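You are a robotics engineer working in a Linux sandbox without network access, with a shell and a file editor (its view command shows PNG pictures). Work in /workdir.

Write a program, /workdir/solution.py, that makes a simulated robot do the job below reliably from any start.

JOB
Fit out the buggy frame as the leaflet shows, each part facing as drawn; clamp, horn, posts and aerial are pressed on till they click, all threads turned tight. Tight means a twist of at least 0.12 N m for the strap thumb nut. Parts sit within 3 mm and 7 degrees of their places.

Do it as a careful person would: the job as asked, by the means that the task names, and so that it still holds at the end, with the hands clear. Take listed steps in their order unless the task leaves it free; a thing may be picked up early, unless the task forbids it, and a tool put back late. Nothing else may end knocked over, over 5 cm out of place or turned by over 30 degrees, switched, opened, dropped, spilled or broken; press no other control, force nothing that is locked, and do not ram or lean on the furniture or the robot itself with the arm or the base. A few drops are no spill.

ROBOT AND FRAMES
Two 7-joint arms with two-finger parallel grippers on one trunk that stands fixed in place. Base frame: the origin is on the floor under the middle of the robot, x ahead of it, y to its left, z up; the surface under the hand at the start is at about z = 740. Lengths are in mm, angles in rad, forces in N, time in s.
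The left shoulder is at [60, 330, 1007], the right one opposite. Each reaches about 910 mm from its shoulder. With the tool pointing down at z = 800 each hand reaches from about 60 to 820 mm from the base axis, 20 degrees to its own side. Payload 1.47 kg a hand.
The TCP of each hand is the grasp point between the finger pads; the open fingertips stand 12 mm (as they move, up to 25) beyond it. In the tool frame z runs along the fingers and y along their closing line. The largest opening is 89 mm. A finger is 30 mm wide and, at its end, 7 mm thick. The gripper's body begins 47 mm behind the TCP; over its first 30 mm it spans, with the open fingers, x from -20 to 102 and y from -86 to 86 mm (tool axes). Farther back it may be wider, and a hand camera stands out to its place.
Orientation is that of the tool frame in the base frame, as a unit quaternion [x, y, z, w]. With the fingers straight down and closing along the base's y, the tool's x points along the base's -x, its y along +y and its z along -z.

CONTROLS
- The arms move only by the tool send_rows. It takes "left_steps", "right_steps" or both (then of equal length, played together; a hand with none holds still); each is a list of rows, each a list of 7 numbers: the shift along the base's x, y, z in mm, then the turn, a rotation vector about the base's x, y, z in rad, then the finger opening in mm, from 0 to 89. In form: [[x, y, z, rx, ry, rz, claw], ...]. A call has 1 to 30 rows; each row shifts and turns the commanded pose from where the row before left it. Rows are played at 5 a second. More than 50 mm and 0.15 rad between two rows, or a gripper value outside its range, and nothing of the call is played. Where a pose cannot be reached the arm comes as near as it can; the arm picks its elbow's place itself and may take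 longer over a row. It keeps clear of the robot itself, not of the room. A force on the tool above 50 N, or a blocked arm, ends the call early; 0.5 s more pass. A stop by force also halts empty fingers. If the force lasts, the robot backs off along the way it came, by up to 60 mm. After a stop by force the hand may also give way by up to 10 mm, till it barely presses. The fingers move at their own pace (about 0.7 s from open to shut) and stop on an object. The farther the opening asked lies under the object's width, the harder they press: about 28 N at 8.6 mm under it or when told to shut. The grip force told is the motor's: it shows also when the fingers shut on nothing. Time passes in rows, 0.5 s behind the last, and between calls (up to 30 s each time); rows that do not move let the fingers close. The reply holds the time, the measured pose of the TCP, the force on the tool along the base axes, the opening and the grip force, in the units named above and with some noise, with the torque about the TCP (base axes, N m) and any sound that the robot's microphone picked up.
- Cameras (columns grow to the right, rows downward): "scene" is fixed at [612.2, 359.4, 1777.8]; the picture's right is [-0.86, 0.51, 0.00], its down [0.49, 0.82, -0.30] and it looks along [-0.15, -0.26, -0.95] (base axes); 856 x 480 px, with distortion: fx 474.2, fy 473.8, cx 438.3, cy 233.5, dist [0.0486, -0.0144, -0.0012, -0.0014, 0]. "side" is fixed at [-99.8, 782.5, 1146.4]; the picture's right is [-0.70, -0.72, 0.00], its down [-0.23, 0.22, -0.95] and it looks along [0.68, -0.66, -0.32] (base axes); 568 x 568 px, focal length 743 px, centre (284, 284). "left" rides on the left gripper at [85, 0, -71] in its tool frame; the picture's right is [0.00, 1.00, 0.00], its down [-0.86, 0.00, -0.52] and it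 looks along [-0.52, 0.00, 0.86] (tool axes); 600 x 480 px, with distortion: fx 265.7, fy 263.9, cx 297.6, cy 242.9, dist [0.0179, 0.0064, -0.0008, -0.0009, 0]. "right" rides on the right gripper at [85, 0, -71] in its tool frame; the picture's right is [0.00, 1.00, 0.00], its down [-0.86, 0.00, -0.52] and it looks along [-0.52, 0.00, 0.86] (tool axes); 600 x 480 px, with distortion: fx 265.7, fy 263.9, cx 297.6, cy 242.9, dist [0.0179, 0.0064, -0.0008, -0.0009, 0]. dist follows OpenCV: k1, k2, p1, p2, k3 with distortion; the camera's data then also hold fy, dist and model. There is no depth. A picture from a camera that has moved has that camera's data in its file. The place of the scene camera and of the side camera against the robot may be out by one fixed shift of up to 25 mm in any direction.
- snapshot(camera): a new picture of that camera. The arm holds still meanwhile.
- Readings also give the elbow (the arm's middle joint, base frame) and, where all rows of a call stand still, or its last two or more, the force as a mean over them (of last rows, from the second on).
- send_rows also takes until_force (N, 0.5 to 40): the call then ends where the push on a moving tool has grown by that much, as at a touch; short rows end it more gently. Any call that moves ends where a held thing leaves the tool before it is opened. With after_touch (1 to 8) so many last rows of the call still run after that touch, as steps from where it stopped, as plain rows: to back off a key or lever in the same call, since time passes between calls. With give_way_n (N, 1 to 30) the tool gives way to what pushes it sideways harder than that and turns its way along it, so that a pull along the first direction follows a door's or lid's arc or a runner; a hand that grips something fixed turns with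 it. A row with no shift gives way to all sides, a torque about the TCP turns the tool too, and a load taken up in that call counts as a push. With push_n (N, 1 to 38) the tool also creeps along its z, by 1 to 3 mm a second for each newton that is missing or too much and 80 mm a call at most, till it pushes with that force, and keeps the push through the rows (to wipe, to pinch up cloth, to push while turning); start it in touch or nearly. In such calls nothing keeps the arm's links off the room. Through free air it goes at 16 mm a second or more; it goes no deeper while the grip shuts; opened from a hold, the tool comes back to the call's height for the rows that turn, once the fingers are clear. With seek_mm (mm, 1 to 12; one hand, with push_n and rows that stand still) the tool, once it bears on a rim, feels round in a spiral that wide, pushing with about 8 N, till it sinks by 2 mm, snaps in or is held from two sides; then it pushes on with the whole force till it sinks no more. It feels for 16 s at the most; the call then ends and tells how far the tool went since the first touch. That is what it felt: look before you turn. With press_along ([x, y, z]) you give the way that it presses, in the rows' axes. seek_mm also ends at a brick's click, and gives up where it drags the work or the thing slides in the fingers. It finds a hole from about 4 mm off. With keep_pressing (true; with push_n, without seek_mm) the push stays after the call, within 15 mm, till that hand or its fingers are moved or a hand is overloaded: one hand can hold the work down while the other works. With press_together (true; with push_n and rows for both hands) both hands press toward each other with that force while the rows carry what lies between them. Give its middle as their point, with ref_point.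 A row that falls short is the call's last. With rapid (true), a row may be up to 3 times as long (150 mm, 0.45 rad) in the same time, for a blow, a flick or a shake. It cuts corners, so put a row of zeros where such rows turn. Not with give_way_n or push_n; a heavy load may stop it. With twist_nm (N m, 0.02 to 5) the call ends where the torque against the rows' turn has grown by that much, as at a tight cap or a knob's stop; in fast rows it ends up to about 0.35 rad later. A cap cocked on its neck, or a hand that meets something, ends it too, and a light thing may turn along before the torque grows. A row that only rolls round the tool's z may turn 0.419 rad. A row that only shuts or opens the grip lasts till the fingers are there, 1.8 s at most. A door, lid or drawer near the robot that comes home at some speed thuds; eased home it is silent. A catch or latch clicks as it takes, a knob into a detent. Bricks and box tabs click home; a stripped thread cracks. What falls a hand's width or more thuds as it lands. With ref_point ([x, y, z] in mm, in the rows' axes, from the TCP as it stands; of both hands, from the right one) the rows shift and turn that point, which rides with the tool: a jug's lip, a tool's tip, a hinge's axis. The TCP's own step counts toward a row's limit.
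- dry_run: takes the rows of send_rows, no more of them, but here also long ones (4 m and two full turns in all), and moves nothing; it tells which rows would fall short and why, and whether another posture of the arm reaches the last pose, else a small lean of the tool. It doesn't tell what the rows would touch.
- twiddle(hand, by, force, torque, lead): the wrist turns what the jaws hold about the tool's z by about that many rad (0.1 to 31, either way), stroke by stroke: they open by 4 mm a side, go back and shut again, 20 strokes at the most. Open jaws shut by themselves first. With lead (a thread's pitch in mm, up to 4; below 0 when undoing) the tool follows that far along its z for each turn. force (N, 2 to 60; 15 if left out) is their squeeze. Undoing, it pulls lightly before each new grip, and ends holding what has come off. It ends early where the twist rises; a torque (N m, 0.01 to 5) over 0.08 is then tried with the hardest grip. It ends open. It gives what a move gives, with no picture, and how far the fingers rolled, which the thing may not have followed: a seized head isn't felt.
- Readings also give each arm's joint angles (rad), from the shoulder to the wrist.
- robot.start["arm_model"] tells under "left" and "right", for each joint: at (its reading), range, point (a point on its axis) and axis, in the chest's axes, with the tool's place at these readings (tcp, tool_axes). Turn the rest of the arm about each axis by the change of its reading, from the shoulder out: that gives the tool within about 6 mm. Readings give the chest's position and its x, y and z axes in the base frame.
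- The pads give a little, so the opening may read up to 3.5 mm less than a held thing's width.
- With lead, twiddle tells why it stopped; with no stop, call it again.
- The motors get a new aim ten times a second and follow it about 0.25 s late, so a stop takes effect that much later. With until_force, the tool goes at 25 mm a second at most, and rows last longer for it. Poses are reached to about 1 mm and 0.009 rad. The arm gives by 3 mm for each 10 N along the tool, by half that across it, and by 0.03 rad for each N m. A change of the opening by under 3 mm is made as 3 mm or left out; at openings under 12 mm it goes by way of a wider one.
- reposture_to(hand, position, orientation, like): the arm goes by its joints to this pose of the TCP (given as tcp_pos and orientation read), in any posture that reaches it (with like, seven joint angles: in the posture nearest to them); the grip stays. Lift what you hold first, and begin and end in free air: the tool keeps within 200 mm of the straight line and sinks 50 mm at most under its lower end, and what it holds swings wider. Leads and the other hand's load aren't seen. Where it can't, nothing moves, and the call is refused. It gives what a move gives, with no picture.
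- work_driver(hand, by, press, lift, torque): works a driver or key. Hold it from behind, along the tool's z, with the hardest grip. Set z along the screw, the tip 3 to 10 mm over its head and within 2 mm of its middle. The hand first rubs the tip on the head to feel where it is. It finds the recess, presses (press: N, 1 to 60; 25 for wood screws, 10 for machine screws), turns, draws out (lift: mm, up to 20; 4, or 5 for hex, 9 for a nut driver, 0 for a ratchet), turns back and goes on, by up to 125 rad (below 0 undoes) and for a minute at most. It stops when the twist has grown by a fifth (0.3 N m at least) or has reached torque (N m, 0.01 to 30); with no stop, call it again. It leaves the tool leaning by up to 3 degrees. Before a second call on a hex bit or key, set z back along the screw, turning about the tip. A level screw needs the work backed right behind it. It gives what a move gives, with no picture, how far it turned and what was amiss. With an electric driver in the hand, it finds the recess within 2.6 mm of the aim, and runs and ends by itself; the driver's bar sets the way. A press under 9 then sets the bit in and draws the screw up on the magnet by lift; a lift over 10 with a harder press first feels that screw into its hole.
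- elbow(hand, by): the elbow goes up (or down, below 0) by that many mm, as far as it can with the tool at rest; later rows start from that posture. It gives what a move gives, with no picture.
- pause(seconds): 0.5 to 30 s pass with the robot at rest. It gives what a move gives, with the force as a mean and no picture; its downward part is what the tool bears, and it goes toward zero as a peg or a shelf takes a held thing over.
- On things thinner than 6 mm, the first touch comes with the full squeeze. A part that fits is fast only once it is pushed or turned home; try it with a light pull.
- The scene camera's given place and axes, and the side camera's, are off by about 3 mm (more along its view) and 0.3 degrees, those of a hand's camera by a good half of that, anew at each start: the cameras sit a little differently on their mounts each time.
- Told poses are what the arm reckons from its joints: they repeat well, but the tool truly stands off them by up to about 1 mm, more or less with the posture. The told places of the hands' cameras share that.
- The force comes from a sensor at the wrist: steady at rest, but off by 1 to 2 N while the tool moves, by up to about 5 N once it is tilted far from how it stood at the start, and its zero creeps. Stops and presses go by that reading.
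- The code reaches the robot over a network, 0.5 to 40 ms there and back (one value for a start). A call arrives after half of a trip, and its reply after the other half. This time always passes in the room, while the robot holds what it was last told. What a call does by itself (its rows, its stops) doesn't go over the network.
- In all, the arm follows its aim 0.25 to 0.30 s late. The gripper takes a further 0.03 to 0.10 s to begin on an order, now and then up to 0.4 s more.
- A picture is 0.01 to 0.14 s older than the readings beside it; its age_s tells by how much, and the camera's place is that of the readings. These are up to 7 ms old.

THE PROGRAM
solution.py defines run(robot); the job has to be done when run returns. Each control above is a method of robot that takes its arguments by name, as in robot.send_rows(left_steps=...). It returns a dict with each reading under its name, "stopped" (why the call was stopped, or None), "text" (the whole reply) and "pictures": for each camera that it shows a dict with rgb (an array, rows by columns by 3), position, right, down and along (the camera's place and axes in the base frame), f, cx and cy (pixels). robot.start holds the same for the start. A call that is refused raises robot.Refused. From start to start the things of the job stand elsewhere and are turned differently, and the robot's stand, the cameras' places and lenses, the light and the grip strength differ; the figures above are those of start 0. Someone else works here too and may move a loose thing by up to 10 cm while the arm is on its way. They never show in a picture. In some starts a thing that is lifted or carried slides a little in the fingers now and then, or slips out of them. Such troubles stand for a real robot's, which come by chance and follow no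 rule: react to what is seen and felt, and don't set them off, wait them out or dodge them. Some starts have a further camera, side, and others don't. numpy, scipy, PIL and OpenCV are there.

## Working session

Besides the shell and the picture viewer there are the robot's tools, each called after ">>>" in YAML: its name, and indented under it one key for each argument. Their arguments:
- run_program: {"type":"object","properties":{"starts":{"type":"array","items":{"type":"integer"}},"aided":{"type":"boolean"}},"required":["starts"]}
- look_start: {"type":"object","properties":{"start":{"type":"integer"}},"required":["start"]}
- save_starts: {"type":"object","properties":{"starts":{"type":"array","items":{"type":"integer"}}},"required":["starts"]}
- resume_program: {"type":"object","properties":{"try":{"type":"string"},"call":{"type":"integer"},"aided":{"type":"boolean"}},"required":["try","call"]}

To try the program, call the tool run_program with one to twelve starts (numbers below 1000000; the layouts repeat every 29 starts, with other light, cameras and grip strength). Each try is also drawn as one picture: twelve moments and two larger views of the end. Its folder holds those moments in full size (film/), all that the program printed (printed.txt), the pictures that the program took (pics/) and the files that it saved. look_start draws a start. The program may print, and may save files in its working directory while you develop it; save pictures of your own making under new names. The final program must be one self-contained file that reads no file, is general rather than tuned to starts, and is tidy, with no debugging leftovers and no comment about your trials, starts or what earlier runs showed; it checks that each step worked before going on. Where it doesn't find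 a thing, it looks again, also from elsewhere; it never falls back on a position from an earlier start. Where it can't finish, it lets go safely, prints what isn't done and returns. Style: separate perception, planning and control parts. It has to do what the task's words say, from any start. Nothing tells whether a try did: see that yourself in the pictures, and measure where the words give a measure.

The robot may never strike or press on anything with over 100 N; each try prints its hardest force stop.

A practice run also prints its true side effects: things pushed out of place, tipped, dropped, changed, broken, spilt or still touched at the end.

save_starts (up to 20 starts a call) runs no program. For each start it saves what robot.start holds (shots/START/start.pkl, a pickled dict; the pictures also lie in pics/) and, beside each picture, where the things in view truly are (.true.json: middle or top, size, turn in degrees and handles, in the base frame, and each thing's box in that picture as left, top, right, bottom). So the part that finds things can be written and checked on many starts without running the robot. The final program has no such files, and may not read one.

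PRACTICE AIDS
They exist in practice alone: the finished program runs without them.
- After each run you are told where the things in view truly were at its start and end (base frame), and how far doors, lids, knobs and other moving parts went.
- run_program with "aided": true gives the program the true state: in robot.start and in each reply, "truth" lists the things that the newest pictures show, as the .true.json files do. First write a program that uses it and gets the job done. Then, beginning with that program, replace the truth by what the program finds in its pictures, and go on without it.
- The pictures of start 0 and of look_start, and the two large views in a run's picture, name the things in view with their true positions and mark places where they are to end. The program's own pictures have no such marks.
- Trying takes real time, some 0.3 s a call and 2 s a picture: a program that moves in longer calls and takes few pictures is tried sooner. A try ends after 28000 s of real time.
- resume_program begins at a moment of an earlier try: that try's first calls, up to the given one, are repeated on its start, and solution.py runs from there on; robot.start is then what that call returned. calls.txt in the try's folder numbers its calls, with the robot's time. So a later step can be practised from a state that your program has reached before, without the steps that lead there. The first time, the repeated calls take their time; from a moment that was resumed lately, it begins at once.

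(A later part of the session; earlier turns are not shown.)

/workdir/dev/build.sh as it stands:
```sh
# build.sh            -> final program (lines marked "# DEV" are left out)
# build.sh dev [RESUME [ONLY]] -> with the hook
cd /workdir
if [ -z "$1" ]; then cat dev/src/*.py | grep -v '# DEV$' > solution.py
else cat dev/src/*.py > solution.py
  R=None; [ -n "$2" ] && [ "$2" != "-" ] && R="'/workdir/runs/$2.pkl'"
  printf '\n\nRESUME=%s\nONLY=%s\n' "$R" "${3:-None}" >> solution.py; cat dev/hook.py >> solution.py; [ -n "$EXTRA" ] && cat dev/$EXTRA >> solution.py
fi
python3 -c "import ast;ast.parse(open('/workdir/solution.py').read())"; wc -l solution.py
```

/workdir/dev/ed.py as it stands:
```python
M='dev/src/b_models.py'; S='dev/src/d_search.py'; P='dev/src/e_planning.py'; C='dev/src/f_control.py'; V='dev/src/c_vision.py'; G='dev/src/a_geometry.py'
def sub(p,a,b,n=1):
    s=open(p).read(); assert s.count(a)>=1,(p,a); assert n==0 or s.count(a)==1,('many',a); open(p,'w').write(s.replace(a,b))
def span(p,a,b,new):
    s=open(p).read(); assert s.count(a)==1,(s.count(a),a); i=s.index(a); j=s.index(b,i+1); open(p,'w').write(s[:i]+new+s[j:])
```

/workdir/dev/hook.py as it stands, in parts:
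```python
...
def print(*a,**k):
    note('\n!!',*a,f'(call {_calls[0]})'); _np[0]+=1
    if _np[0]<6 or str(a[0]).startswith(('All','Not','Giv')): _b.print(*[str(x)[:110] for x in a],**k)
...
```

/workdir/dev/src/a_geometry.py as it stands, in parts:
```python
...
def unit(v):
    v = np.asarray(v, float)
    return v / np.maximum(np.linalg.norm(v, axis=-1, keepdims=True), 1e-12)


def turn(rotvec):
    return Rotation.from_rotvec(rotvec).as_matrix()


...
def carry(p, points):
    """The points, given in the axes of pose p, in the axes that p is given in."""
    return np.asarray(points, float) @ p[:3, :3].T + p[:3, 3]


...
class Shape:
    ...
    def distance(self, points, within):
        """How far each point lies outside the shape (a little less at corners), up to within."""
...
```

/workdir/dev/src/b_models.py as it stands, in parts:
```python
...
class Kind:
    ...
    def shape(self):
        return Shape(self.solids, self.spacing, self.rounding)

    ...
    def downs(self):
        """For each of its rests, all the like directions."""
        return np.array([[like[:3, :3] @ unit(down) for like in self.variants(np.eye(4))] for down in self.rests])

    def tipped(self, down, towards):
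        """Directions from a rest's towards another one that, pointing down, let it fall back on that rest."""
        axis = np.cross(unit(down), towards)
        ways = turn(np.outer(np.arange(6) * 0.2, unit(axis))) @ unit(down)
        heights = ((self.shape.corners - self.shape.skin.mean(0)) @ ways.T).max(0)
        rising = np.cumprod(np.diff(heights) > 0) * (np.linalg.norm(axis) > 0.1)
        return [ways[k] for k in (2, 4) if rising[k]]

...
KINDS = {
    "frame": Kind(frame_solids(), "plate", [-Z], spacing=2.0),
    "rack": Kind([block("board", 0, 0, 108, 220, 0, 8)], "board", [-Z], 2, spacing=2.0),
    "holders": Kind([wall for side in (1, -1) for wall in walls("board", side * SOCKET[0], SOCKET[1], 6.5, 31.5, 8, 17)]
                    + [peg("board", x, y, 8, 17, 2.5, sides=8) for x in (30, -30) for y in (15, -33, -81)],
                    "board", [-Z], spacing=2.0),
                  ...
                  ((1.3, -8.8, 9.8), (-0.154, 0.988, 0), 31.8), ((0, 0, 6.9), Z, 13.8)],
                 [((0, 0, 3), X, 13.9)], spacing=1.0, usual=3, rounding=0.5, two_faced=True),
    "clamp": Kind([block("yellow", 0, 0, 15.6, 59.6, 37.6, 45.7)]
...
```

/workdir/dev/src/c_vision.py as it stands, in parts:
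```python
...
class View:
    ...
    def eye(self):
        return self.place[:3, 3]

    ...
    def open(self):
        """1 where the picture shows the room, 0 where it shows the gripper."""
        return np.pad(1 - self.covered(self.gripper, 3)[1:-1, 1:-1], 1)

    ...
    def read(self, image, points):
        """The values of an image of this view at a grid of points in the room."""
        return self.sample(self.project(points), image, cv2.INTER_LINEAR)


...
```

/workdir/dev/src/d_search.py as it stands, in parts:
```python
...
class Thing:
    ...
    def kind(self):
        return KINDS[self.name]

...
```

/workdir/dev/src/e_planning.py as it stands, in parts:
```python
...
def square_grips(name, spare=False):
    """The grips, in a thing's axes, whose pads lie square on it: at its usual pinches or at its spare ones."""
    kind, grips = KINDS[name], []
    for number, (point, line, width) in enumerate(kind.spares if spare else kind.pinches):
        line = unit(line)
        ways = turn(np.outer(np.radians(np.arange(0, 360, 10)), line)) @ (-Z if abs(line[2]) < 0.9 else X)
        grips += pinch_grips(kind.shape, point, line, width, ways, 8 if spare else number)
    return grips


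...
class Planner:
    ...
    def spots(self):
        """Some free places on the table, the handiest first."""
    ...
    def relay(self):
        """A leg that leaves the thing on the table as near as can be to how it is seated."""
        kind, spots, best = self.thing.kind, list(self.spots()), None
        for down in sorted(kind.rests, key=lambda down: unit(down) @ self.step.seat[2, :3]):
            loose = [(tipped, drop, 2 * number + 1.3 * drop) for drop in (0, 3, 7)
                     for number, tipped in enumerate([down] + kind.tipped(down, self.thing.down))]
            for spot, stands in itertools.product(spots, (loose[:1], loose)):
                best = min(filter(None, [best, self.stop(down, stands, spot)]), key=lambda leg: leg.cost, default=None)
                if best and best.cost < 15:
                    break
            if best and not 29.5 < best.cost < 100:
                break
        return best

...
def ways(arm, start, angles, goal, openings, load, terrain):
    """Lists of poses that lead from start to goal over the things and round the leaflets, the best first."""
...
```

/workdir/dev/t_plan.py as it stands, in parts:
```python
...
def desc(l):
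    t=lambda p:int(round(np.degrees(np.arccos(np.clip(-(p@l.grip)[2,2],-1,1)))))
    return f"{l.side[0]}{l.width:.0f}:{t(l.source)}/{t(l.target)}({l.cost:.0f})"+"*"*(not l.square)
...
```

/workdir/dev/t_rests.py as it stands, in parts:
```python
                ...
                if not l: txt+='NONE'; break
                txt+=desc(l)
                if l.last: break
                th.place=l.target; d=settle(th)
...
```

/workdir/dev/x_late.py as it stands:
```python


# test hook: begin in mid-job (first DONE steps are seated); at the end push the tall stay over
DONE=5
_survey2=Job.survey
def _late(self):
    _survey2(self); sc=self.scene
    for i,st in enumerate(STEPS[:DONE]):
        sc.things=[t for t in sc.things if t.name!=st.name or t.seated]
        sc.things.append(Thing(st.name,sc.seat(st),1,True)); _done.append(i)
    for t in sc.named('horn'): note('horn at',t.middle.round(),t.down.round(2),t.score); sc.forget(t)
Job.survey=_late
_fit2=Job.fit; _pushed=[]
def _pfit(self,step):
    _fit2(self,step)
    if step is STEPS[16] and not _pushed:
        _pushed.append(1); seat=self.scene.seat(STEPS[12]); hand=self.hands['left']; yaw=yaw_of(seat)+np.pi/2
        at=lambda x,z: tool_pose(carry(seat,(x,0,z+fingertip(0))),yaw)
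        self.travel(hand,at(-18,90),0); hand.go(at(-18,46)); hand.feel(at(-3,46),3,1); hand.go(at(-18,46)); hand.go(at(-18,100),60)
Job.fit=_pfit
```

```bash
cd /workdir; f=runs/050_start211/log.txt; awk '/horn at/{on=1} on' $f | cut -c1-200
```

```text
horn at [ 388. -122.  746.] [ 0.99 -0.15  0.  ] 0.7332875869094848
#12 hunted horn [ 387. -121.  747.] 0.79
#13 #14 studied True 0.79 TRUE [0.2 0.2 0.1] tilt 171/173 yaw 59.0/59
#15 lying 0.77 -0.0 -0.0 -0.0 | -0.0 -0.0 0.7; TRUE [0.3 0.3 0.1] tilt 171/173 yaw 59.0/60
== horn: left w13.9 last False square True cost 129.3 t=537.3 [3, 46] grip 14.0 False
weight 0.0 #16 held 0.47 0.1 0.1 0.0 | 0.0 1.1 -0.2; TRUE [ 0.2  0.6 -0.2] tilt 171/174 yaw 59.0/60
#17 held 0.79 0.1 0.1 0.0 | -0.0 -0.7 0.8; TRUE [ 0.6  0.4 -0.9] tilt 135/136 yaw 55.0/-121
put [-0.2 -0.4 -2.2]
#18 #19 rests 0.79 [ 0.   -0.13 -0.99] TRUE [-0.2  0.8  0.1] tilt 171/173 yaw 55.0/54
#20 lying 0.83 -0.3 0.0 -0.0 | 0.0 0.0 0.4; TRUE [0.1 0.8 0.1] tilt 171/173 yaw 55.0/54
== horn: left w13.9 last False square True cost 129.0 t=589.9 [3, 46] grip 14.0 False
weight -0.5 #21 held 0.97 -0.0 0.1 0.0 | -0.1 2.5 -0.2; TRUE [ 0.1  0.1 -0.2] tilt 171/170 yaw 54.0/53
#22 held 0.82 -0.0 0.1 0.0 | 0.1 -0.1 0.6; TRUE [-0.6 -0.  -1. ] tilt 135/135 yaw 55.0/-119
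put [-0.6  0.3 -1.7]
#23 #24 rests 0.84 [ 0.99  0.15 -0.  ] TRUE [1.2 0.6 0.6] tilt 90/90 yaw 145.0/-134
#25 lying 0.81 0.3 -0.0 -0.1 | -0.0 0.0 0.3; TRUE [0.8 0.6 0.6] tilt 90/90 yaw 145.0/-134
== horn: left w31.8 last False square True cost 11.1 t=631.1 [0, 67] grip 32.0 False
weight 0.3 #26 held 0.73 -0.7 0.1 0.0 | -0.1 0.2 0.2; TRUE [0.7 0.9 0.8] tilt 90/90 yaw 145.0/-134
#27 held 0.76 0.0 0.0 0.0 | 0.0 0.1 -0.0; TRUE [0.6 0.3 1.4] tilt 23/23 yaw 60.0/60
put [-0.7  0.5 -0.6]
#28 #29 rests 0.83 [0.12 0.36 0.92] TRUE [-0.5  0.4  0.7] tilt 23/22 yaw 61.0/63
#30 lying 0.75 -0.4 -0.2 -0.0 | -0.0 -0.0 -1.3; TRUE [-0.2  0.6  0.7] tilt 23/22 yaw 61.0/62
== horn: right w13.9 last True square True cost 4.8 t=683.4 [22, 0] grip 14.0 False
weight 0.3 #31 held 0.89 0.5 0.3 0.0 | 0.1 1.8 -0.3; TRUE [ 0.1 -0.1  0.9] tilt 22/24 yaw 62.0/62
#32 frame 0.43 -1.5 -0.5 -0.4 | 0.0 -0.1 -0.1; held 0.72 -0.2 -0.1 0.0 | -0.0 0.4 -0.7; TRUE [0.8 0.5 0.9] tilt 2/0 yaw -89.0/-89
#33 frame 0.34 0.1 -0.3 0.0 | 0.0 -0.0 -0.0; held 0.55 0.1 0.1 -0.0 | -0.0 -0.2 0.1; TRUE [0.1 0.2 1.3] tilt 2/0 yaw -89.0/-90
#34 frame 0.35 0.0 -0.1 0.0 | 0.0 -0.0 0.0; held 0.58 -0.1 0.1 -0.0 | 0.0 0.0 0.2; TRUE [0.8 0.3 1. ] tilt 2/0 yaw -89.0/-90
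over [-0.1  0. ] down [0.4 0.  1.8]
(4N -0.2) (8N -0.3) (12N -0.4) press [ 0.8  0.  -0.4] [-1.4, -0.8, 12.2] False
#35 frame 0.51 -0.2 0.2 -0.1 | 0.0 0.0 -0.1; seated 0.76 0.6 -0.2 0.0 | 0.0 -0.0 1.4; TRUE [ 0.1 -0.5  1.1] tilt 6/0 yaw -87.0/-89
on crown [-0.1 -0.2  2.2]
(4N -0.1) (8N -0.2) (12N -0.3) (16N -0.4) (18N -0.5) (24N -0.8) (26N -1.6 click) (29N -1.6 click) press [ 0.4 -0.1 -1.6] [-4.1, -1.7, 29.1] True
#36 frame 0.72 0.9 -0.1 0.1 | -0.1 -0.0 0.2; TRUE [ 0.8 -0.5  1.5] tilt 0/0 yaw -88.0/-90
<<state5 call 162 clock 731.7 real 559 cpu 97>>

!! All parts are fitted. (call 175)
```

```bash
cd /workdir; export OMP_NUM_THREADS=1 OPENBLAS_NUM_THREADS=1; python3 - <<'EOF'
exec(open('dev/ed.py').read())
sub(M,'''                 [((0, 0, 3), X, 13.9)], spacing=1.0, usual=3, rounding=0.5, two_faced=True),''','''                 [((0, 0, 3), X, 13.9), ((0, -8.8, 8.5), (0, 1, -0.13), 32.6)],
                 spacing=1.0, usual=3, rounding=0.5, two_faced=True),''')
s=open('dev/t_rests.py').read()
s=s.replace("txt+=desc(l)\n","txt+=desc(l)+str((-l.target[2,:3]).round(1))+'%.0f'%(carry(l.target,th.kind.shape.corners)[:,2].min()-740)\n")
open('dev/t_rests2.py','w').write(s)
EOF
(for a in "0 1" "3 2"; do timeout 180 python3 dev/t_rests2.py $a horn; done > /tmp/r1.txt 2>&1 &); for a in "6 4" "7 5"; do timeout 180 python3 dev/t_rests2.py $a horn; done; sleep 10; cat /tmp/r1.txt
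```

```text
horn [1.-0.20.]r32:0/67(13)[ 0.4 -0.1 -0.9]0r14:10/10(3)[-0.  0. -1.]41 1s | [-1.-0.20.]l32:0/67(14)[-0.4 -0.1 -0.9]0l14:10/10(3)[-0.  0. -1.]41 1s | [0.0.11.]l33:50/15(121)[ 0.7 -0.   0.7]0r32:0/67(12)[ 0.4 -0.1 -0.9]0l14:10/10(4)[-0.  0. -1.]41 11s
horn [1.-0.20.]r32:0/67(11)[ 0.4 -0.1 -0.9]0l14:0/0(2)[ 0.  0. -1.]41 1s | [-1.-0.20.]r32:0/67(11)[-0.4 -0.1 -0.9]0l14:0/0(1)[ 0.  0. -1.]41 1s | [0.0.11.]r33:50/15(119)[ 0.7 -0.   0.7]0l32:0/67(11)[ 0.4 -0.1 -0.9]0l14:0/0(2)[ 0.  0. -1.]41 11sTraceback (most recent call last):
  File "/workdir/dev/t_rests2.py", line 8, in <module>
    th=min([t for t in sc.named(step.name) if not t.seated],key=lambda t:np.linalg.norm(t.middle-sc.seat(step)[:3,3]))
ValueError: min() iterable argument is empty
```

```bash
cd /workdir; export OMP_NUM_THREADS=1 OPENBLAS_NUM_THREADS=1; (timeout 500 python3 dev/t_rests2.py 6 4 > /tmp/r0.txt 2>&1 &); sleep 2; python3 - <<'EOF'
exec(open('dev/ed.py').read())
sub(P,'''        kind, spots, best = self.thing.kind, list(self.spots()), None
''','''        kind, spots, best = self.thing.kind, list(self.spots()), None
        doubt = 6 if self.thing.fallen else 2  # that it falls the right way, for each step that it is left tipped
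''')
sub(P,'''(tipped, drop, 2 * number + 1.3 * drop)''','''(tipped, drop, doubt * number + 1.3 * drop)''')
EOF
timeout 500 python3 dev/t_rests2.py 6 4 > /tmp/r1.txt 2>&1; sleep 5; tr '|' '\n' < /tmp/r0.txt | sed 's/ [0-9]*s *$//' > /tmp/a0; tr '|' '\n' < /tmp/r1.txt | sed 's/ [0-9]*s *$//' > /tmp/a1; diff /tmp/a0 /tmp/a1; wc -l /tmp/a0 /tmp/a1; grep -c "NONE\|LOOP" /tmp/a0 /tmp/a1
```

```text
5c5
<  [-0.30.1.]l40:16/68(111)[-0.1  0.9  0.4]0l40:50/40(8)[-0. -0. -1.]0r20:0/0(1)[ 0.  0. -1.]4
---
>  [-0.30.1.]l40:16/68(115)[-0.1  0.9  0.4]0l40:50/40(8)[-0. -0. -1.]0r20:0/0(1)[ 0.  0. -1.]4
8c8
<  [0.0.1.]l26:0/67(114)[-0.   0.9  0.4]0r26:50/40(10)[-0. -0. -1.]0l30:0/0(2)[ 0.  0. -1.]4
---
>  [0.0.1.]r26:40/50(115)[-0.  1. -0.]0r26:20/70(9)[-0. -0. -1.]0l30:0/0(2)[ 0.  0. -1.]4
  15 /tmp/a0
  15 /tmp/a1
  30 total
/tmp/a0:0
/tmp/a1:0
```

```bash
cd /workdir; export OMP_NUM_THREADS=1 OPENBLAS_NUM_THREADS=1; (timeout 500 python3 dev/t_rests2.py 7 5 > /tmp/r0.txt 2>&1 &); timeout 500 python3 dev/t_rests2.py 0 1 > /tmp/r1.txt 2>&1; sleep 20; cat /tmp/r0.txt /tmp/r1.txt | sed 's/\[[^]]*\]\([0-9]\+\)/ /g' | cut -c1-330; grep horn /tmp/r0.txt /tmp/r1.txt | tr '|' '\n' | grep "0.0.11"
```

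```text
servo [0.1.0.]r40:20/70(15) l20:10/10(3)  2s | [-0.-1.-0.]r40:20/70(15) l20:10/10(3)  3s | [1.0.0.]r20:30/60(8) l20:10/10(3)  1s | [-1.-0.-0.]l20:30/60(7) l20:10/10(3)  1s | [-0.30.1.]r40:52/19(116) l40:50/40(10) l20:10/10(2)  4s
receiver [0.1.0.]l26:10/57(12) l30:0/0(2)  1s | [1.0.0.]l30:30/60(10) l30:0/0(2)  1s | [0.0.1.]l26:40/50(115) l26:20/70(10) l30:0/0(2)  5s
controller [0.1.0.]l34:50/40(9) l32:0/0(2)  1s | [1.0.0.]l32:60/30(9) l32:0/0(2)  1s | [0.0.1.]l32:60/30(29) l32:50/40(8) l32:0/0(2)  8s
motor [0.0.1.]l36:70/20(9)  0s
pack [0.1.0.]NONE 6s | [0.0.1.]r46:20/70(15) l46:70/20(7)  9s | [1.0.0.]NONE 11s
horn [1.-0.20.]r32:0/67(13) r14:10/10(3)  1s | [-1.-0.20.]r32:0/67(14) r14:10/10(4)  1s | [0.-0.4-0.9]r14:4/20(6) r14:10/10(4)  1s | [0.0.11.]l33:50/15(128) l32:0/67(13) l14:10/10(3)  13s
clamp [1.0.0.]l60:20/70(8) l60:0/0(1)  1s | [0.0.1.]l60:10/57(23) l60:20/70(8) l60:0/0(1)  9s | [0.1.0.]l16:20/70(6) l60:0/0(0)  1s
buffer [-1.-0.-0.]l18:0/44(28) r41:0/0(2)  3s
strap [0.1.0.4]r5:24/44(34) l7:0/0(1)  5s | [0.0.1.]l18:0/43(127) l5:24/44(33) l7:0/0(2)  13s
brace [1.0.0.8]r4:38/45(35) r7:0/0(2)  8s | [0.0.1.]l24:0/30(125) l4:37/44(35) r7:0/0(2)  17s
nut [0.0.1.]l22:60/30(125) r22:0/67(13) l22:0/0(1)  4s | [1.0.0.]l22:0/67(13) l22:0/0(1)  2s
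tall stay [1.0.0.]l84:50/40(20) l5:0/0(0)  2s
short stay [1.0.0.]r84:50/40(21) r5:0/0(1)  2s
post [1.0.0.1]r7:55/40(13) r7:0/0(1)  1s
aerial [1.0.0.]r3:53/40(17) l3:20/20(5)  3s
servo [0.1.0.]r40:30/60(8) l20:0/0(-0)  1s | [-0.-1.-0.]r40:20/70(17) l20:0/0(-0)  3s | [1.0.0.]l20:20/70(7) l20:0/0(-0)  1s | [-1.-0.-0.]r20:50/40(5) r20:0/0(0)  1s | [-0.30.1.]r40:43/29(116) r40:50/40(8) l20:0/0(-0)  4s
receiver [0.1.0.]l26:50/40(9) l30:0/0(1)  2s | [1.0.0.]r30:60/30(8) l30:0/0(1)  1s | [0.0.1.]r26:40/50(115) l26:20/70(9) l30:0/0(1)  6s
controller [0.1.0.]l34:50/40(9) l32:0/0(1)  1s | [1.0.0.]l32:50/40(7) l32:0/0(2)  1s | [0.0.1.]l32:60/30(28) l32:50/40(7) l32:0/0(1)  10s
motor [0.0.1.]l36:70/20(9)  0s
pack [-0.-0.-1.]NONE 1s | [0.1.0.]r23:0/44(27) r46:0/0(1)  12s | [0.0.1.]r46:20/70(15) l46:70/20(7)  6s | [1.0.0.]l46:30/74(29) r46:0/0(1)  3s
horn [1.-0.20.]l32:0/67(11) l14:0/0(2)  1s | [-1.-0.20.]l32:0/67(11) l14:0/0(2)  1s | [0.0.11.]l33:50/15(127) l32:0/67(11) l14:0/0(2)  13s
clamp [1.0.0.]r60:30/60(10) l60:0/0(0)  1s | [0.0.1.]l60:60/7(23) l60:20/70(7) l60:0/0(0)  9s | [0.1.0.]l8:40/73(22) l60:0/0(-0)  4s
buffer [-1.-0.-0.]l18:0/44(28) r41:0/0(2)  4s
strap [0.1.0.4]l5:24/44(33) l7:0/0(2)  5s | [0.0.1.]l18:0/43(127) l5:24/44(33) l7:0/0(2)  8s
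brace [1.0.0.8]r4:37/44(34) r7:0/0(2)  9s | [0.0.1.]l24:0/30(125) r4:37/44(35) r7:0/0(2)  20s
nut [0.0.1.]l22:60/30(125) r22:0/67(13) l22:0/0(1)  4s | [1.0.0.]l22:0/67(12) l22:0/0(1)  2s
tall stay [1.0.0.]l84:50/40(20) l5:0/0(1)  2s
short stay [1.0.0.]l84:50/40(20) r5:0/0(0)  2s
post [1.0.0.1]r7:55/40(12) r7:0/0(-0)  1s
aerial [1.0.0.]r3:43/50(16) l3:20/20(4)  4s
 [0.0.11.]l33:50/15(128)[ 0.7 -0.   0.7]0l32:0/67(13)[ 0.4 -0.1 -0.9]0l14:10/10(3)[-0.  0. -1.]41 13s
 [0.0.11.]l33:50/15(127)[ 0.7 -0.   0.7]0l32:0/67(11)[ 0.4 -0.1 -0.9]0l14:0/0(2)[ 0.  0. -1.]41 13s
```

```bash
cd /workdir; export OMP_NUM_THREADS=1 OPENBLAS_NUM_THREADS=1; cat > dev/t_tip.py <<'EOF'
from lib import *
for name,k in KINDS.items():
    if k.pinches:
        for d in k.rests:
            print(name,np.round(d,1),[len(k.tipped(d,t)) for t in np.vstack(k.downs[:,:2])])
EOF
python3 dev/t_tip.py > /tmp/a0; python3 - <<'EOF'
exec(open('dev/ed.py').read())
sub(M,'''        heights = ((self.shape.corners - self.shape.skin.mean(0)) @ ways.T).max(0)
''','''        settling = unit(ways[:, None] + np.outer(np.linspace(-0.4, 0.4, 17), unit(axis)))
        heights = (settling @ (self.shape.corners - self.shape.skin.mean(0)).T).max(2).min(1)
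''')
EOF
python3 dev/t_tip.py > /tmp/a1; diff /tmp/a0 /tmp/a1
```

```text
(no output)
```

```bash
cd /workdir; export OMP_NUM_THREADS=1 OPENBLAS_NUM_THREADS=1; cat > dev/t_tip2.py <<'EOF'
from lib import *
k=KINDS['horn']; sh=k.shape
g=np.mgrid[-8:8:0.5,-26:8:0.5,0:17:0.5].reshape(3,-1).T+0.25; vol=g[sh.distance(g,1)<0].mean(0)
for com in (sh.skin.mean(0),vol):
    d=unit(k.rests[0]); axis=unit(np.cross(d,unit(k.rests[4]))); ways=turn(np.outer(np.arange(9)*0.2,axis))@d
    s=unit(ways[:,None]+np.outer(np.linspace(-0.4,0.4,17),axis)); H=(s@(sh.corners-com).T).max(2)
    print(com.round(1),H.min(1).round(2),H.argmin(1))
print(k.tipped(k.rests[0],unit(k.rests[4])))
EOF
python3 dev/t_tip2.py
```

```text
[ 0.1 -5.3  7.5] [6.03 6.97 7.49 8.09 8.17 8.2  7.75 7.44 7.24] [8 8 9 8 8 7 7 7 8]
[ 0.  -3.5  7.2] [6.35 7.31 7.92 8.41 8.47 8.37 7.86 7.5  7.33] [8 8 9 8 8 7 7 7 8]
[array([ 0.918, -0.093,  0.386]), array([ 0.702, -0.017,  0.712])]
```

```bash
cd /workdir; export OMP_NUM_THREADS=1 OPENBLAS_NUM_THREADS=1; python3 - <<'EOF'
exec(open('dev/ed.py').read())
sub(M,'''        settling = unit(ways[:, None] + np.outer(np.linspace(-0.4, 0.4, 17), unit(axis)))
        heights = (settling @ (self.shape.corners - self.shape.skin.mean(0)).T).max(2).min(1)
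''','''        heights = ((self.shape.corners - self.shape.skin.mean(0)) @ ways.T).max(0)
''')
sub(M,'np.cumprod(np.diff(heights) > 0)','np.cumprod(np.diff(heights) > 0.1)')
EOF
python3 dev/t_tip.py > /tmp/a1; diff /tmp/a0 /tmp/a1; diff -r dev/src dev/src_before_v3 | grep -c '^[<>]'
```

```text
7,8c7,8
< receiver [-0. -0. -1.] [0, 0, 2, 2, 2, 2, 0, 0]
< receiver [0. 1. 0.] [1, 1, 0, 0, 1, 1, 1, 1]
---
> receiver [-0. -0. -1.] [0, 0, 2, 2, 2, 1, 0, 0]
> receiver [0. 1. 0.] [1, 1, 0, 0, 1, 1, 0, 0]
11c11
< controller [-0. -0. -1.] [0, 0, 1, 1, 2, 2, 0, 0]
---
> controller [-0. -0. -1.] [0, 0, 1, 1, 2, 1, 0, 0]
14c14
< controller [0. 0. 1.] [0, 0, 2, 2, 2, 2, 0, 0]
---
> controller [0. 0. 1.] [0, 0, 1, 1, 2, 2, 0, 0]
21,22c21,22
< horn [ 1.  -0.2  0. ] [0, 2, 1, 1, 2]
< horn [-1.  -0.2  0. ] [2, 0, 1, 1, 2]
---
> horn [ 1.  -0.2  0. ] [0, 2, 1, 1, 1]
> horn [-1.  -0.2  0. ] [2, 0, 1, 1, 1]
33c33
< strap [0.  1.  0.4] [1, 1, 0, 1, 1, 1]
---
> strap [0.  1.  0.4] [0, 0, 0, 1, 1, 1]
36c36
< brace [1.  0.  0.8] [2, 2, 0, 1, 1, 1]
---
> brace [1.  0.  0.8] [1, 1, 0, 1, 1, 1]
71
```

```bash
cd /workdir; export OMP_NUM_THREADS=1 OPENBLAS_NUM_THREADS=1; N="receiver controller horn strap brace"; (timeout 500 python3 dev/t_rests2.py 7 5 $N > /tmp/r0.txt 2>&1 &); timeout 500 python3 dev/t_rests2.py 0 1 $N > /tmp/r1.txt 2>&1; sleep 15; cat /tmp/r0.txt /tmp/r1.txt | sed 's/\[[^]]*\]\([0-9]\+\)/ /g' | cut -c1-330; grep horn /tmp/r0.txt /tmp/r1.txt | tr '|' '\n' | grep "0.0.11"; EXTRA=x_late.py bash dev/build.sh dev - '[5]'
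```

```text
receiver [0.1.0.]l26:20/70(10) l30:0/0(2)  1s | [1.0.0.]l30:30/60(11) l30:0/0(2)  1s | [0.0.1.]l26:40/50(115) l26:20/70(10) l30:0/0(2)  6s
controller [0.1.0.]l34:40/50(10) l32:0/0(2)  1s | [1.0.0.]l32:30/60(8) l32:0/0(2)  1s | [0.0.1.]l32:60/30(28) l32:30/60(9) l32:0/0(2)  8s
horn [1.-0.20.]l32:0/67(13) l14:10/10(3)  1s | [-1.-0.20.]r32:0/67(13) r14:10/10(4)  1s | [0.0.11.]l33:7/70(130) r32:0/67(12) l14:10/10(4)  13s
strap [0.1.0.4]r5:24/44(34) l7:0/0(1)  5s | [0.0.1.]l18:0/43(127) l5:24/44(33) l7:0/0(2)  12s
brace [1.0.0.8]l4:37/44(35) r7:0/0(2)  11s | [0.0.1.]r24:0/30(124) r4:37/44(35) r7:0/0(2)  19s
receiver [0.1.0.]l26:30/60(9) l30:0/0(1)  1s | [1.0.0.]r30:60/30(9) l30:0/0(1)  1s | [0.0.1.]l26:20/70(115) l26:50/40(9) l30:0/0(1)  7s
controller [0.1.0.]l34:50/40(8) l32:0/0(1)  1s | [1.0.0.]l32:50/40(7) l32:0/0(1)  1s | [0.0.1.]l32:60/30(28) r32:50/40(7) l32:0/0(1)  10s
horn [1.-0.20.]r32:0/67(10) l14:0/0(2)  1s | [-1.-0.20.]r32:0/67(11) l14:0/0(1)  1s | [0.0.11.]r33:7/70(130) l32:0/67(10) l14:0/0(2)  12s
strap [0.1.0.4]l5:24/44(33) l7:0/0(2)  6s | [0.0.1.]l18:0/43(128) l5:24/44(33) l7:0/0(2)  8s
brace [1.0.0.8]l4:37/44(34) r7:0/0(2)  11s | [0.0.1.]r24:0/30(124) r4:37/44(35) r7:0/0(2)  22s
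 [0.0.11.]l33:7/70(130)[ 0.9 -0.1  0.4]3r32:0/67(12)[ 0.4 -0.1 -0.9]0l14:10/10(4)[-0.  0. -1.]41 13s
 [0.0.11.]r33:7/70(130)[ 0.9 -0.1  0.4]3l32:0/67(10)[ 0.4 -0.1 -0.9]0l14:0/0(2)[ 0.  0. -1.]41 12s
2586 solution.py
```

>>> resume_program:
  try: "048_start211"
  call: 264
  aided: true

```text
start 211: the program ran to its end; ended at 923 s after 270 calls; force stops 0; side effects: none; picture: runs/051_start211/film.png
truly, at the start (base frame, mm): buggy motor middle [473.0, 221.0, 758.0], turned 107.0 degrees; speed controller middle [486.0, 131.0, 751.0], turned -100.0 degrees; receiver middle [822.0, 99.0, 749.0], turned -178.0 degrees; steering servo middle [464.0, -425.0, 762.0], turned 164.0 degrees; drive pack middle [433.0, -20.0, 751.0], turned -21.0 degrees; pack strap middle [384.0, -376.0, 749.0], turned -92.0 degrees; front buffer middle [586.0, 141.0, 749.0], turned -84.0 degrees; buffer brace middle [422.0, -250.0, 748.0], turned 92.0 degrees; short red damper stay middle [709.0, -335.0, 767.0], turned -89.0 degrees; tall blue damper stay middle [710.0, -391.0, 774.0], turned -89.0 degrees; motor clamp middle [608.0, 222.0, 748.0], turned 162.0 degrees; strap thumb nut middle [472.0, -328.0, 746.0], turned -171.0 degrees; body post middle [597.0, -335.0, 778.0], turned -89.0 degrees; strap thumb nut middle [396.0, -186.0, 746.0], turned 0.0 degrees; body post middle [598.0, -395.0, 778.0], turned -89.0 degrees; servo horn middle [412.0, -91.0, 746.0], turned 94.0 degrees
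truly, at the end (base frame, mm): buggy motor middle [669.0, -22.0, 762.0], turned -90.0 degrees; speed controller middle [666.0, -83.0, 755.0], turned 90.0 degrees; receiver middle [666.0, -125.0, 753.0], turned 90.0 degrees; steering servo middle [666.0, -168.0, 766.0], turned -89.0 degrees; drive pack middle [592.0, -95.0, 755.0], turned 90.0 degrees; pack strap middle [384.0, -376.0, 749.0], turned -92.0 degrees; front buffer middle [586.0, 141.0, 749.0], turned -84.0 degrees; buffer brace middle [422.0, -250.0, 748.0], turned 92.0 degrees; short red damper stay middle [709.0, -335.0, 767.0], turned -89.0 degrees; tall blue damper stay middle [710.0, -391.0, 774.0], turned -89.0 degrees; motor clamp middle [608.0, 222.0, 748.0], turned 162.0 degrees; strap thumb nut middle [472.0, -328.0, 746.0], turned -171.0 degrees; body post middle [597.0, -335.0, 778.0], turned -89.0 degrees; strap thumb nut middle [396.0, -186.0, 746.0], turned 0.0 degrees; body post middle [598.0, -395.0, 778.0], turned -89.0 degrees; servo horn middle [451.0, -153.0, 747.0], turned 1.0 degrees
horn: the horn is no longer square in the fingers
horn: the horn is no longer square in the fingers
horn: the horn is no longer square in the fingers
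horn: the horn is no longer square in the fingers
horn: the horn is no longer square in the fingers
Giving up: the horn could not be fitted.
Not done: horn, clamp, buffer, strap, brace, nut, tall stay, short stay, post, aerial.
```

```bash
cd /workdir; f=$(ls -d runs/*_start211 | tail -1)/log.txt; echo $f; awk '/horn at/{on=1} on' $f | cut -c1-160 | head -22
```

```text
runs/051_start211/log.txt
horn at [ 388. -120.  746.] [ 0.99 -0.15  0.  ] 0.748303038550257
#12 hunted horn [ 388. -121.  747.] 0.78
#13 #14 studied True 0.81 TRUE [0.3 0.2 0.1] tilt 171/173 yaw 59.0/60
#15 lying 0.84 0.1 0.1 -0.1 | 0.0 0.0 -0.7; TRUE [0.1 0.1 0.1] tilt 171/173 yaw 59.0/59
== horn: left w32.6 last False square True cost 129.6 t=522.9 [7, 70] grip 34.0 True
weight -0.1 #16 held 0.00 -0.0 0.0 0.0 | -0.0 -0.0 -0.0; TRUE [-0.7 -0.1 -0. ] tilt 171/180 yaw 59.0/59

!! horn: the horn is no longer square in the fingers (call 53)
still 34.0 #17 held 0.00 0.0 -0.0 -0.0 | -0.0 0.0 0.0; TRUE [ 0.   1.  -0.1] tilt 171/180 yaw 1.0/0
put [-0.  -0.1  0.3]
#18 #19 rests 0.76 [ 0.   -0.13 -0.99] TRUE [-0.1  0.7  0. ] tilt 171/173 yaw 1.0/0
#20 lying 0.82 0.2 0.2 -0.1 | 0.0 -0.0 -0.8; TRUE [-0.3  0.4  0.1] tilt 171/173 yaw 1.0/-1
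== horn: left w32.6 last False square True cost 130.3 t=570.0 [7, 70] grip 34.0 False
weight 0.8 #21 held 0.00 -0.0 -0.0 0.0 | 0.0 0.0 -0.0; TRUE [-0.7  0.7 -0.5] tilt 171/180 yaw 1.0/-0

!! horn: the horn is no longer square in the fingers (call 77)
still 34.0 #22 held 0.00 0.0 -0.0 0.0 | 0.0 -0.0 -0.0; TRUE [0.2 0.4 0.4] tilt 171/180 yaw 2.0/0
put [-0.2 -0.4 -0.1]
#23 #24 rests 0.77 [ 0.   -0.13 -0.99] TRUE [0.3 0.3 0. ] tilt 171/173 yaw 1.0/1
#25 lying 0.83 -0.2 0.5 -0.1 | 0.0 -0.0 -0.7; TRUE [ 0.5 -0.1  0.1] tilt 171/173 yaw 1.0/-0
== horn: left w32.6 last False square True cost 130.3 t=613.0 [7, 70] grip 34.0 True
weight -0.1 #26 held 0.00 0.0 -0.0 0.0 | 0.0 0.0 -0.0; TRUE [ 0.4  0.7 -0. ] tilt 171/180 yaw 1.0/0
```

```bash
cd /workdir; export OMP_NUM_THREADS=1 OPENBLAS_NUM_THREADS=1; python3 - <<'EOF'
exec(open('dev/ed.py').read())
sub(P,'''        ways = turn(np.outer(np.radians(np.arange(0, 360, 10)), line)) @ (-Z if abs(line[2]) < 0.9 else X)
''','''        first = unit(line * line[2] - Z) if abs(line[2]) < 0.9 else X
        ways = turn(np.outer(np.radians(np.arange(0, 360, 10)), line)) @ first
''')
EOF
cat > dev/t_ortho.py <<'EOF'
from lib import *
for n,k in KINDS.items():
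    if k.pinches:
        G=np.array([g[0][:3,:3] for g in square_grips(n)+square_grips(n,True)]); print(n,len(G),np.abs(G@G.transpose(0,2,1)-np.eye(3)).max().round(5),end='; ')
EOF
python3 dev/t_ortho.py; echo; (timeout 500 python3 dev/t_rests2.py 7 5 horn > /tmp/r0.txt 2>&1 &); timeout 500 python3 dev/t_rests2.py 0 1 horn > /tmp/r1.txt 2>&1; sleep 5; grep horn /tmp/r0.txt /tmp/r1.txt | tr '|' '\n' | grep "0.0.11"; EXTRA=x_late.py bash dev/build.sh dev - '[5]'
```

```text
servo 4032 0.0; receiver 8064 0.0; controller 8064 0.0; motor 2016 0.0; pack 7046 0.0; horn 11258 0.0; clamp 8256 0.0; buffer 2872 0.0; strap 2883 0.0; brace 3546 0.0; nut 4032 0.0; tall stay 4032 0.0; short stay 4032 0.0; post 2856 0.0; aerial 4024 0.0; 
 [0.0.11.]l33:60/11(136)[ 0.9 -0.1  0.4]7r32:0/67(12)[ 0.4 -0.1 -0.9]0l14:10/10(4)[-0.  0. -1.]41 16s
 [0.0.11.]r33:0/68(130)[ 0.9 -0.1  0.4]3l32:0/67(10)[ 0.4 -0.1 -0.9]0l14:0/0(2)[ 0.  0. -1.]41 15s
2587 solution.py
```

>>> resume_program:
  try: "048_start211"
  call: 264
  aided: true

```text
start 211: the program ran to its end; ended at 678 s after 145 calls; force stops 0; side effects: none; picture: runs/052_start211/film.png
truly, at the start (base frame, mm): buggy motor middle [473.0, 221.0, 758.0], turned 107.0 degrees; speed controller middle [486.0, 131.0, 751.0], turned -100.0 degrees; receiver middle [822.0, 99.0, 749.0], turned -178.0 degrees; steering servo middle [464.0, -425.0, 762.0], turned 164.0 degrees; drive pack middle [433.0, -20.0, 751.0], turned -21.0 degrees; pack strap middle [384.0, -376.0, 749.0], turned -92.0 degrees; front buffer middle [586.0, 141.0, 749.0], turned -84.0 degrees; buffer brace middle [422.0, -250.0, 748.0], turned 92.0 degrees; short red damper stay middle [709.0, -335.0, 767.0], turned -89.0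 degrees; tall blue damper stay middle [710.0, -391.0, 774.0], turned -89.0 degrees; motor clamp middle [608.0, 222.0, 748.0], turned 162.0 degrees; strap thumb nut middle [472.0, -328.0, 746.0], turned -171.0 degrees; body post middle [597.0, -335.0, 778.0], turned -89.0 degrees; strap thumb nut middle [396.0, -186.0, 746.0], turned 0.0 degrees; body post middle [598.0, -395.0, 778.0], turned -89.0 degrees; servo horn middle [412.0, -91.0, 746.0], turned 94.0 degrees
truly, at the end (base frame, mm): buggy motor middle [669.0, -22.0, 762.0], turned -90.0 degrees; speed controller middle [666.0, -83.0, 755.0], turned 90.0 degrees; receiver middle [666.0, -125.0, 753.0], turned 90.0 degrees; steering servo middle [667.0, -167.0, 766.0], turned -90.0 degrees; drive pack middle [592.0, -95.0, 755.0], turned 90.0 degrees; pack strap middle [384.0, -376.0, 749.0], turned -92.0 degrees; front buffer middle [586.0, 141.0, 749.0], turned -84.0 degrees; buffer brace middle [422.0, -250.0, 748.0], turned 92.0 degrees; short red damper stay middle [709.0, -335.0, 767.0], turned -89.0 degrees; tall blue damper stay middle [710.0, -391.0, 774.0], turned -89.0 degrees; motor clamp middle [608.0, 222.0, 748.0], turned 162.0 degrees; strap thumb nut middle [472.0, -328.0, 746.0], turned -171.0 degrees; body post middle [597.0, -335.0, 778.0], turned -89.0 degrees; strap thumb nut middle [396.0, -186.0, 746.0], turned 0.0 degrees; body post middle [598.0, -395.0, 778.0], turned -89.0 degrees; servo horn middle [658.0, -177.0, 791.0], turned -90.0 degrees
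All parts are fitted.
```

```bash
cd /workdir; f=$(ls -d runs/*_start211 | tail -1)/log.txt; echo $f; awk '/horn at/{on=1} on' $f | cut -c1-160 | head -24
```

```text
runs/052_start211/log.txt
horn at [ 388. -121.  746.] [ 0.99 -0.15  0.  ] 0.7322460792515095
#12 hunted horn [ 388. -121.  747.] 0.81
#13 #14 studied True 0.75 TRUE [ 0.3 -0.   0.1] tilt 171/173 yaw 59.0/60
#15 lying 0.83 0.2 -0.3 -0.0 | 0.0 -0.0 -1.8; TRUE [0.  0.3 0.1] tilt 171/173 yaw 59.0/59
== horn: right w32.6 last False square True cost 129.6 t=526.3 [0, 68] grip 33.1 False
weight -0.3 #16 held 0.69 -1.4 0.3 0.0 | -0.1 4.1 -0.2; TRUE [ 0.1 -0.9  0.3] tilt 171/172 yaw 59.0/114
#17 held 0.81 -0.3 -0.1 -0.0 | -0.1 1.2 0.1; TRUE [-0.3 -0.1  1.4] tilt 115/112 yaw 72.0/-90
put [ 0.2 -0.2 -1.8]
#18 #19 rests 0.78 [-0.99  0.15 -0.  ] TRUE [-0.1 -0.   0.5] tilt 90/90 yaw -5.0/-86
#20 lying 0.79 0.1 0.0 -0.0 | 0.0 -0.0 -0.1; TRUE [-0.2 -0.1  0.5] tilt 90/90 yaw -5.0/-86
== horn: right w31.8 last False square True cost 10.1 t=564.7 [0, 67] grip 32.0 False
weight 0.9 #21 held 0.92 -0.5 -0.3 0.0 | 0.1 1.9 -0.2; TRUE [ 0.1 -1.4  0.2] tilt 90/88 yaw -4.0/-86
#22 held 0.85 0.2 -0.1 0.0 | 0.1 -0.1 -0.2; TRUE [0.2 0.5 0.3] tilt 25/23 yaw -90.0/-90
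put [ 0.3 -0.  -0.2]
#23 #24 rests 0.81 [-0. -0.  1.] TRUE [ 0.4 -0.7 -0.2] tilt 0/0 yaw -84.0/-85
#25 lying 0.82 -0.2 0.0 -0.0 | -0.0 0.0 0.3; TRUE [ 0.6 -0.7 -0.2] tilt 0/0 yaw -84.0/-84
== horn: right w13.9 last True square True cost 1.0 t=597.2 [0, 0] grip 14.0 False
weight -0.3 #26 held 0.56 0.2 0.3 -0.0 | 0.2 -0.5 -0.6; TRUE [0.3 0.4 0.6] tilt 0/1 yaw -83.0/-84
#27 frame 0.44 -1.4 -0.7 -0.4 | 0.1 -0.1 -0.2; held 0.52 0.2 0.0 0.0 | -0.1 0.3 0.1; TRUE [-0.3  0.   0.5] tilt 1/0 yaw -89.0/-90
#28 frame 0.39 0.1 -0.1 -0.0 | 0.0 -0.0 0.0; held 0.52 -0.1 0.0 0.0 | 0.0 0.2 -0.0; TRUE [-0.4  0.2  0.3] tilt 1/0 yaw -89.0/-90
over [-0.2 -0.1] down [0.2 0.1 1.9]
(4N -0.1) (8N -0.2) (12N -0.2) press [ 0.5  0.1 -0.2] [-1.4, -0.5, 11.7] False
#29 frame 0.53 -0.2 0.1 -0.2 | -0.1 -0.0 -0.1; seated 0.70 0.4 0.5 0.0 | -0.0 -0.0 1.3; TRUE [0.2 0.1 0.6] tilt 0/0 yaw -89.0/-88
on crown [ 0.4 -0.7  2.3]
```

```bash
cd /workdir; bash dev/build.sh; awk 'length>120' solution.py; grep -n "note\|DEV\|open(\|pickle\|truth" solution.py | head; python3 -m pyflakes solution.py 2>/dev/null | head; cp solution.py dev/final_v3.py; diff dev/final_v2.py solution.py
```

```text
2440 solution.py
606:    def open(self):
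124a125
>         self.lengthwise = np.ptp(self.corners, axis=0).argmax()  # the axis that it is longest along
342c343
<         rising = np.cumprod(np.diff(heights) > 0) * (np.linalg.norm(axis) > 0.1)
---
>         rising = np.cumprod(np.diff(heights) > 0.1) * (np.linalg.norm(axis) > 0.1)
364c365
<                   "purple", [-Z, Y, -Y, X, -X], 1, [((0, 0, 22), Y, 20), ((0, 0, 22), X, 40)]),
---
>                   "purple", [-Z, Y, -Y, X, -X, (-0.29, 0, 1)], 1, [((0, 0, 22), Y, 20), ((0, 0, 22), X, 40)]),
385c386
<                  "red", [(1, -0.156, 0), (-1, -0.156, 0), -Z, (0, -0.4, -0.917), (0, -0.16, 1)], 1,
---
>                  "red", [(1, -0.156, 0), (-1, -0.156, 0), -Z, (0, -0.4, -0.917), (0, 0.13, 1)], 1,
388c389,390
<                  [((0, 0, 3), X, 13.9)], spacing=1.0, usual=3, rounding=0.5),
---
>                  [((0, 0, 3), X, 13.9), ((0, -8.8, 8.5), (0, 1, -0.13), 32.6)],
>                  spacing=1.0, usual=3, rounding=0.5, two_faced=True),
813a816,824
>     def overturned(self):
>         """Its pose if it were turned over about its length, where it lies."""
>         kind, shape = self.kind, self.kind.shape
>         over = turn(np.pi * np.eye(3)[shape.lengthwise % 2])
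>         down = max(np.vstack(kind.downs), key=lambda down: down @ over @ self.down)
>         over = Rotation.align_vectors([self.down], [over @ down])[0].as_matrix() @ over
>         rise = ((shape.corners - shape.middle) @ np.array([self.down, down]).T).max(0) @ (1, -1)
>         return self.place @ pose(shape.middle - over @ shape.middle + rise * self.down, over)
> 
819c830
<             places.append(turned(self.place, np.pi * axes[:, 0], self.middle))
---
>             places.append(self.overturned())
821c832
<             places += [shifted(self.place, by * axes[:, np.ptp(shape.corners, axis=0).argmax()]) for by in (11, -11)]
---
>             places += [shifted(self.place, by * axes[:, shape.lengthwise]) for by in (11, -11)]
1376c1387,1388
<         ways = turn(np.outer(np.radians(np.arange(0, 360, 10)), line)) @ (-Z if abs(line[2]) < 0.9 else X)
---
>         first = unit(line * line[2] - Z) if abs(line[2]) < 0.9 else X
>         ways = turn(np.outer(np.radians(np.arange(0, 360, 10)), line)) @ first
1621a1634
>         doubt = 6 if self.thing.fallen else 2  # that it falls the right way, for each step that it is left tipped
1623c1636
<             loose = [(tipped, drop, 2 * number + 1.3 * drop) for drop in (0, 3, 7)
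---
>             loose = [(tipped, drop, doubt * number + 1.3 * drop) for drop in (0, 3, 7)
1741a1755
> GIVE = 0.4    # mm that the arm gives for each N
1856c1870
<     def start_thread(self):
---
>     def start_thread(self, unloaded):
1861,1866c1875,1881
<         resting, unloaded = self.tool, self.load
<         self.play([shifted(resting, 3 * Z)] * 3)
<         taken = self.load < unloaded - 2
<         if taken:
<             self.play([shifted(self.tool, -3 * Z)] * 2)
<         return taken
---
>         for _ in range(6):
>             self.play([shifted(self.tool, 1.5 * Z)] * 3)
>             pull = unloaded - self.load
>             if pull > 3:
>                 self.play([shifted(self.tool, -(1 + GIVE * pull) * Z)] * 2)
>                 return True
>         return False
2243c2258,2259
<             if self.probe(hand, step, goal) and (step.fastening != "thread" or hand.start_thread()):
---
>             unloaded = hand.load
>             if self.probe(hand, step, goal) and (step.fastening != "thread" or hand.start_thread(unloaded)):
2286c2302
<         A part that is yet to be pressed home may lean.
---
>         A part that is yet to be pressed home may lean; a tall one is measured less closely against the frame.
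2289a2306
>         most_off, most_lean = 3.3 if step.name in STAYS else 2.2, 0.2 if step.crown else 0.08
2294c2311
<             if seen and thing.score > least and off < 2.2 and twist < 0.075 and lean < (0.2 if step.crown else 0.08):
---
>             if seen and thing.score > least and off < most_off and twist < 0.075 and lean < most_lean:
2335,2342d2351
<     def straighten(self, thing, step):
<         """Sets a part upright that leans in its slot."""
<         hand, _ = self.grasp(thing, self.approach(thing, step))
<         goal = thing.nearest(self.scene.seat(step)) @ inverse(hand.hold)
<         hand.play(between(hand.tool, shifted(goal, 1.5 * Z), step=1.5), until_force=6)
<         hand.feel(shifted(goal, -2 * Z), 3, 1)
<         self.let_go(hand)
< 
2387c2396
<         """Sees to it that a part which stands loosely in its slot has stayed upright."""
---
>         """Sees to it that a part which stands loosely in its slot has stayed upright, or fits it anew."""
2389d2397
<             thing = self.fitted(step)
2390a2399
>                 thing = self.fitted(step)
2394,2396d2402
<                 self.straighten(thing, step)
<                 thing.place = self.scene.seat(step)
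<             except TROUBLES as mishap:
2397a2404,2405
>                 raise Mishap(f"the {thing.name} leans")
>             except TROUBLES as mishap:
2398a2407
>             if not self.fitted(step):
```

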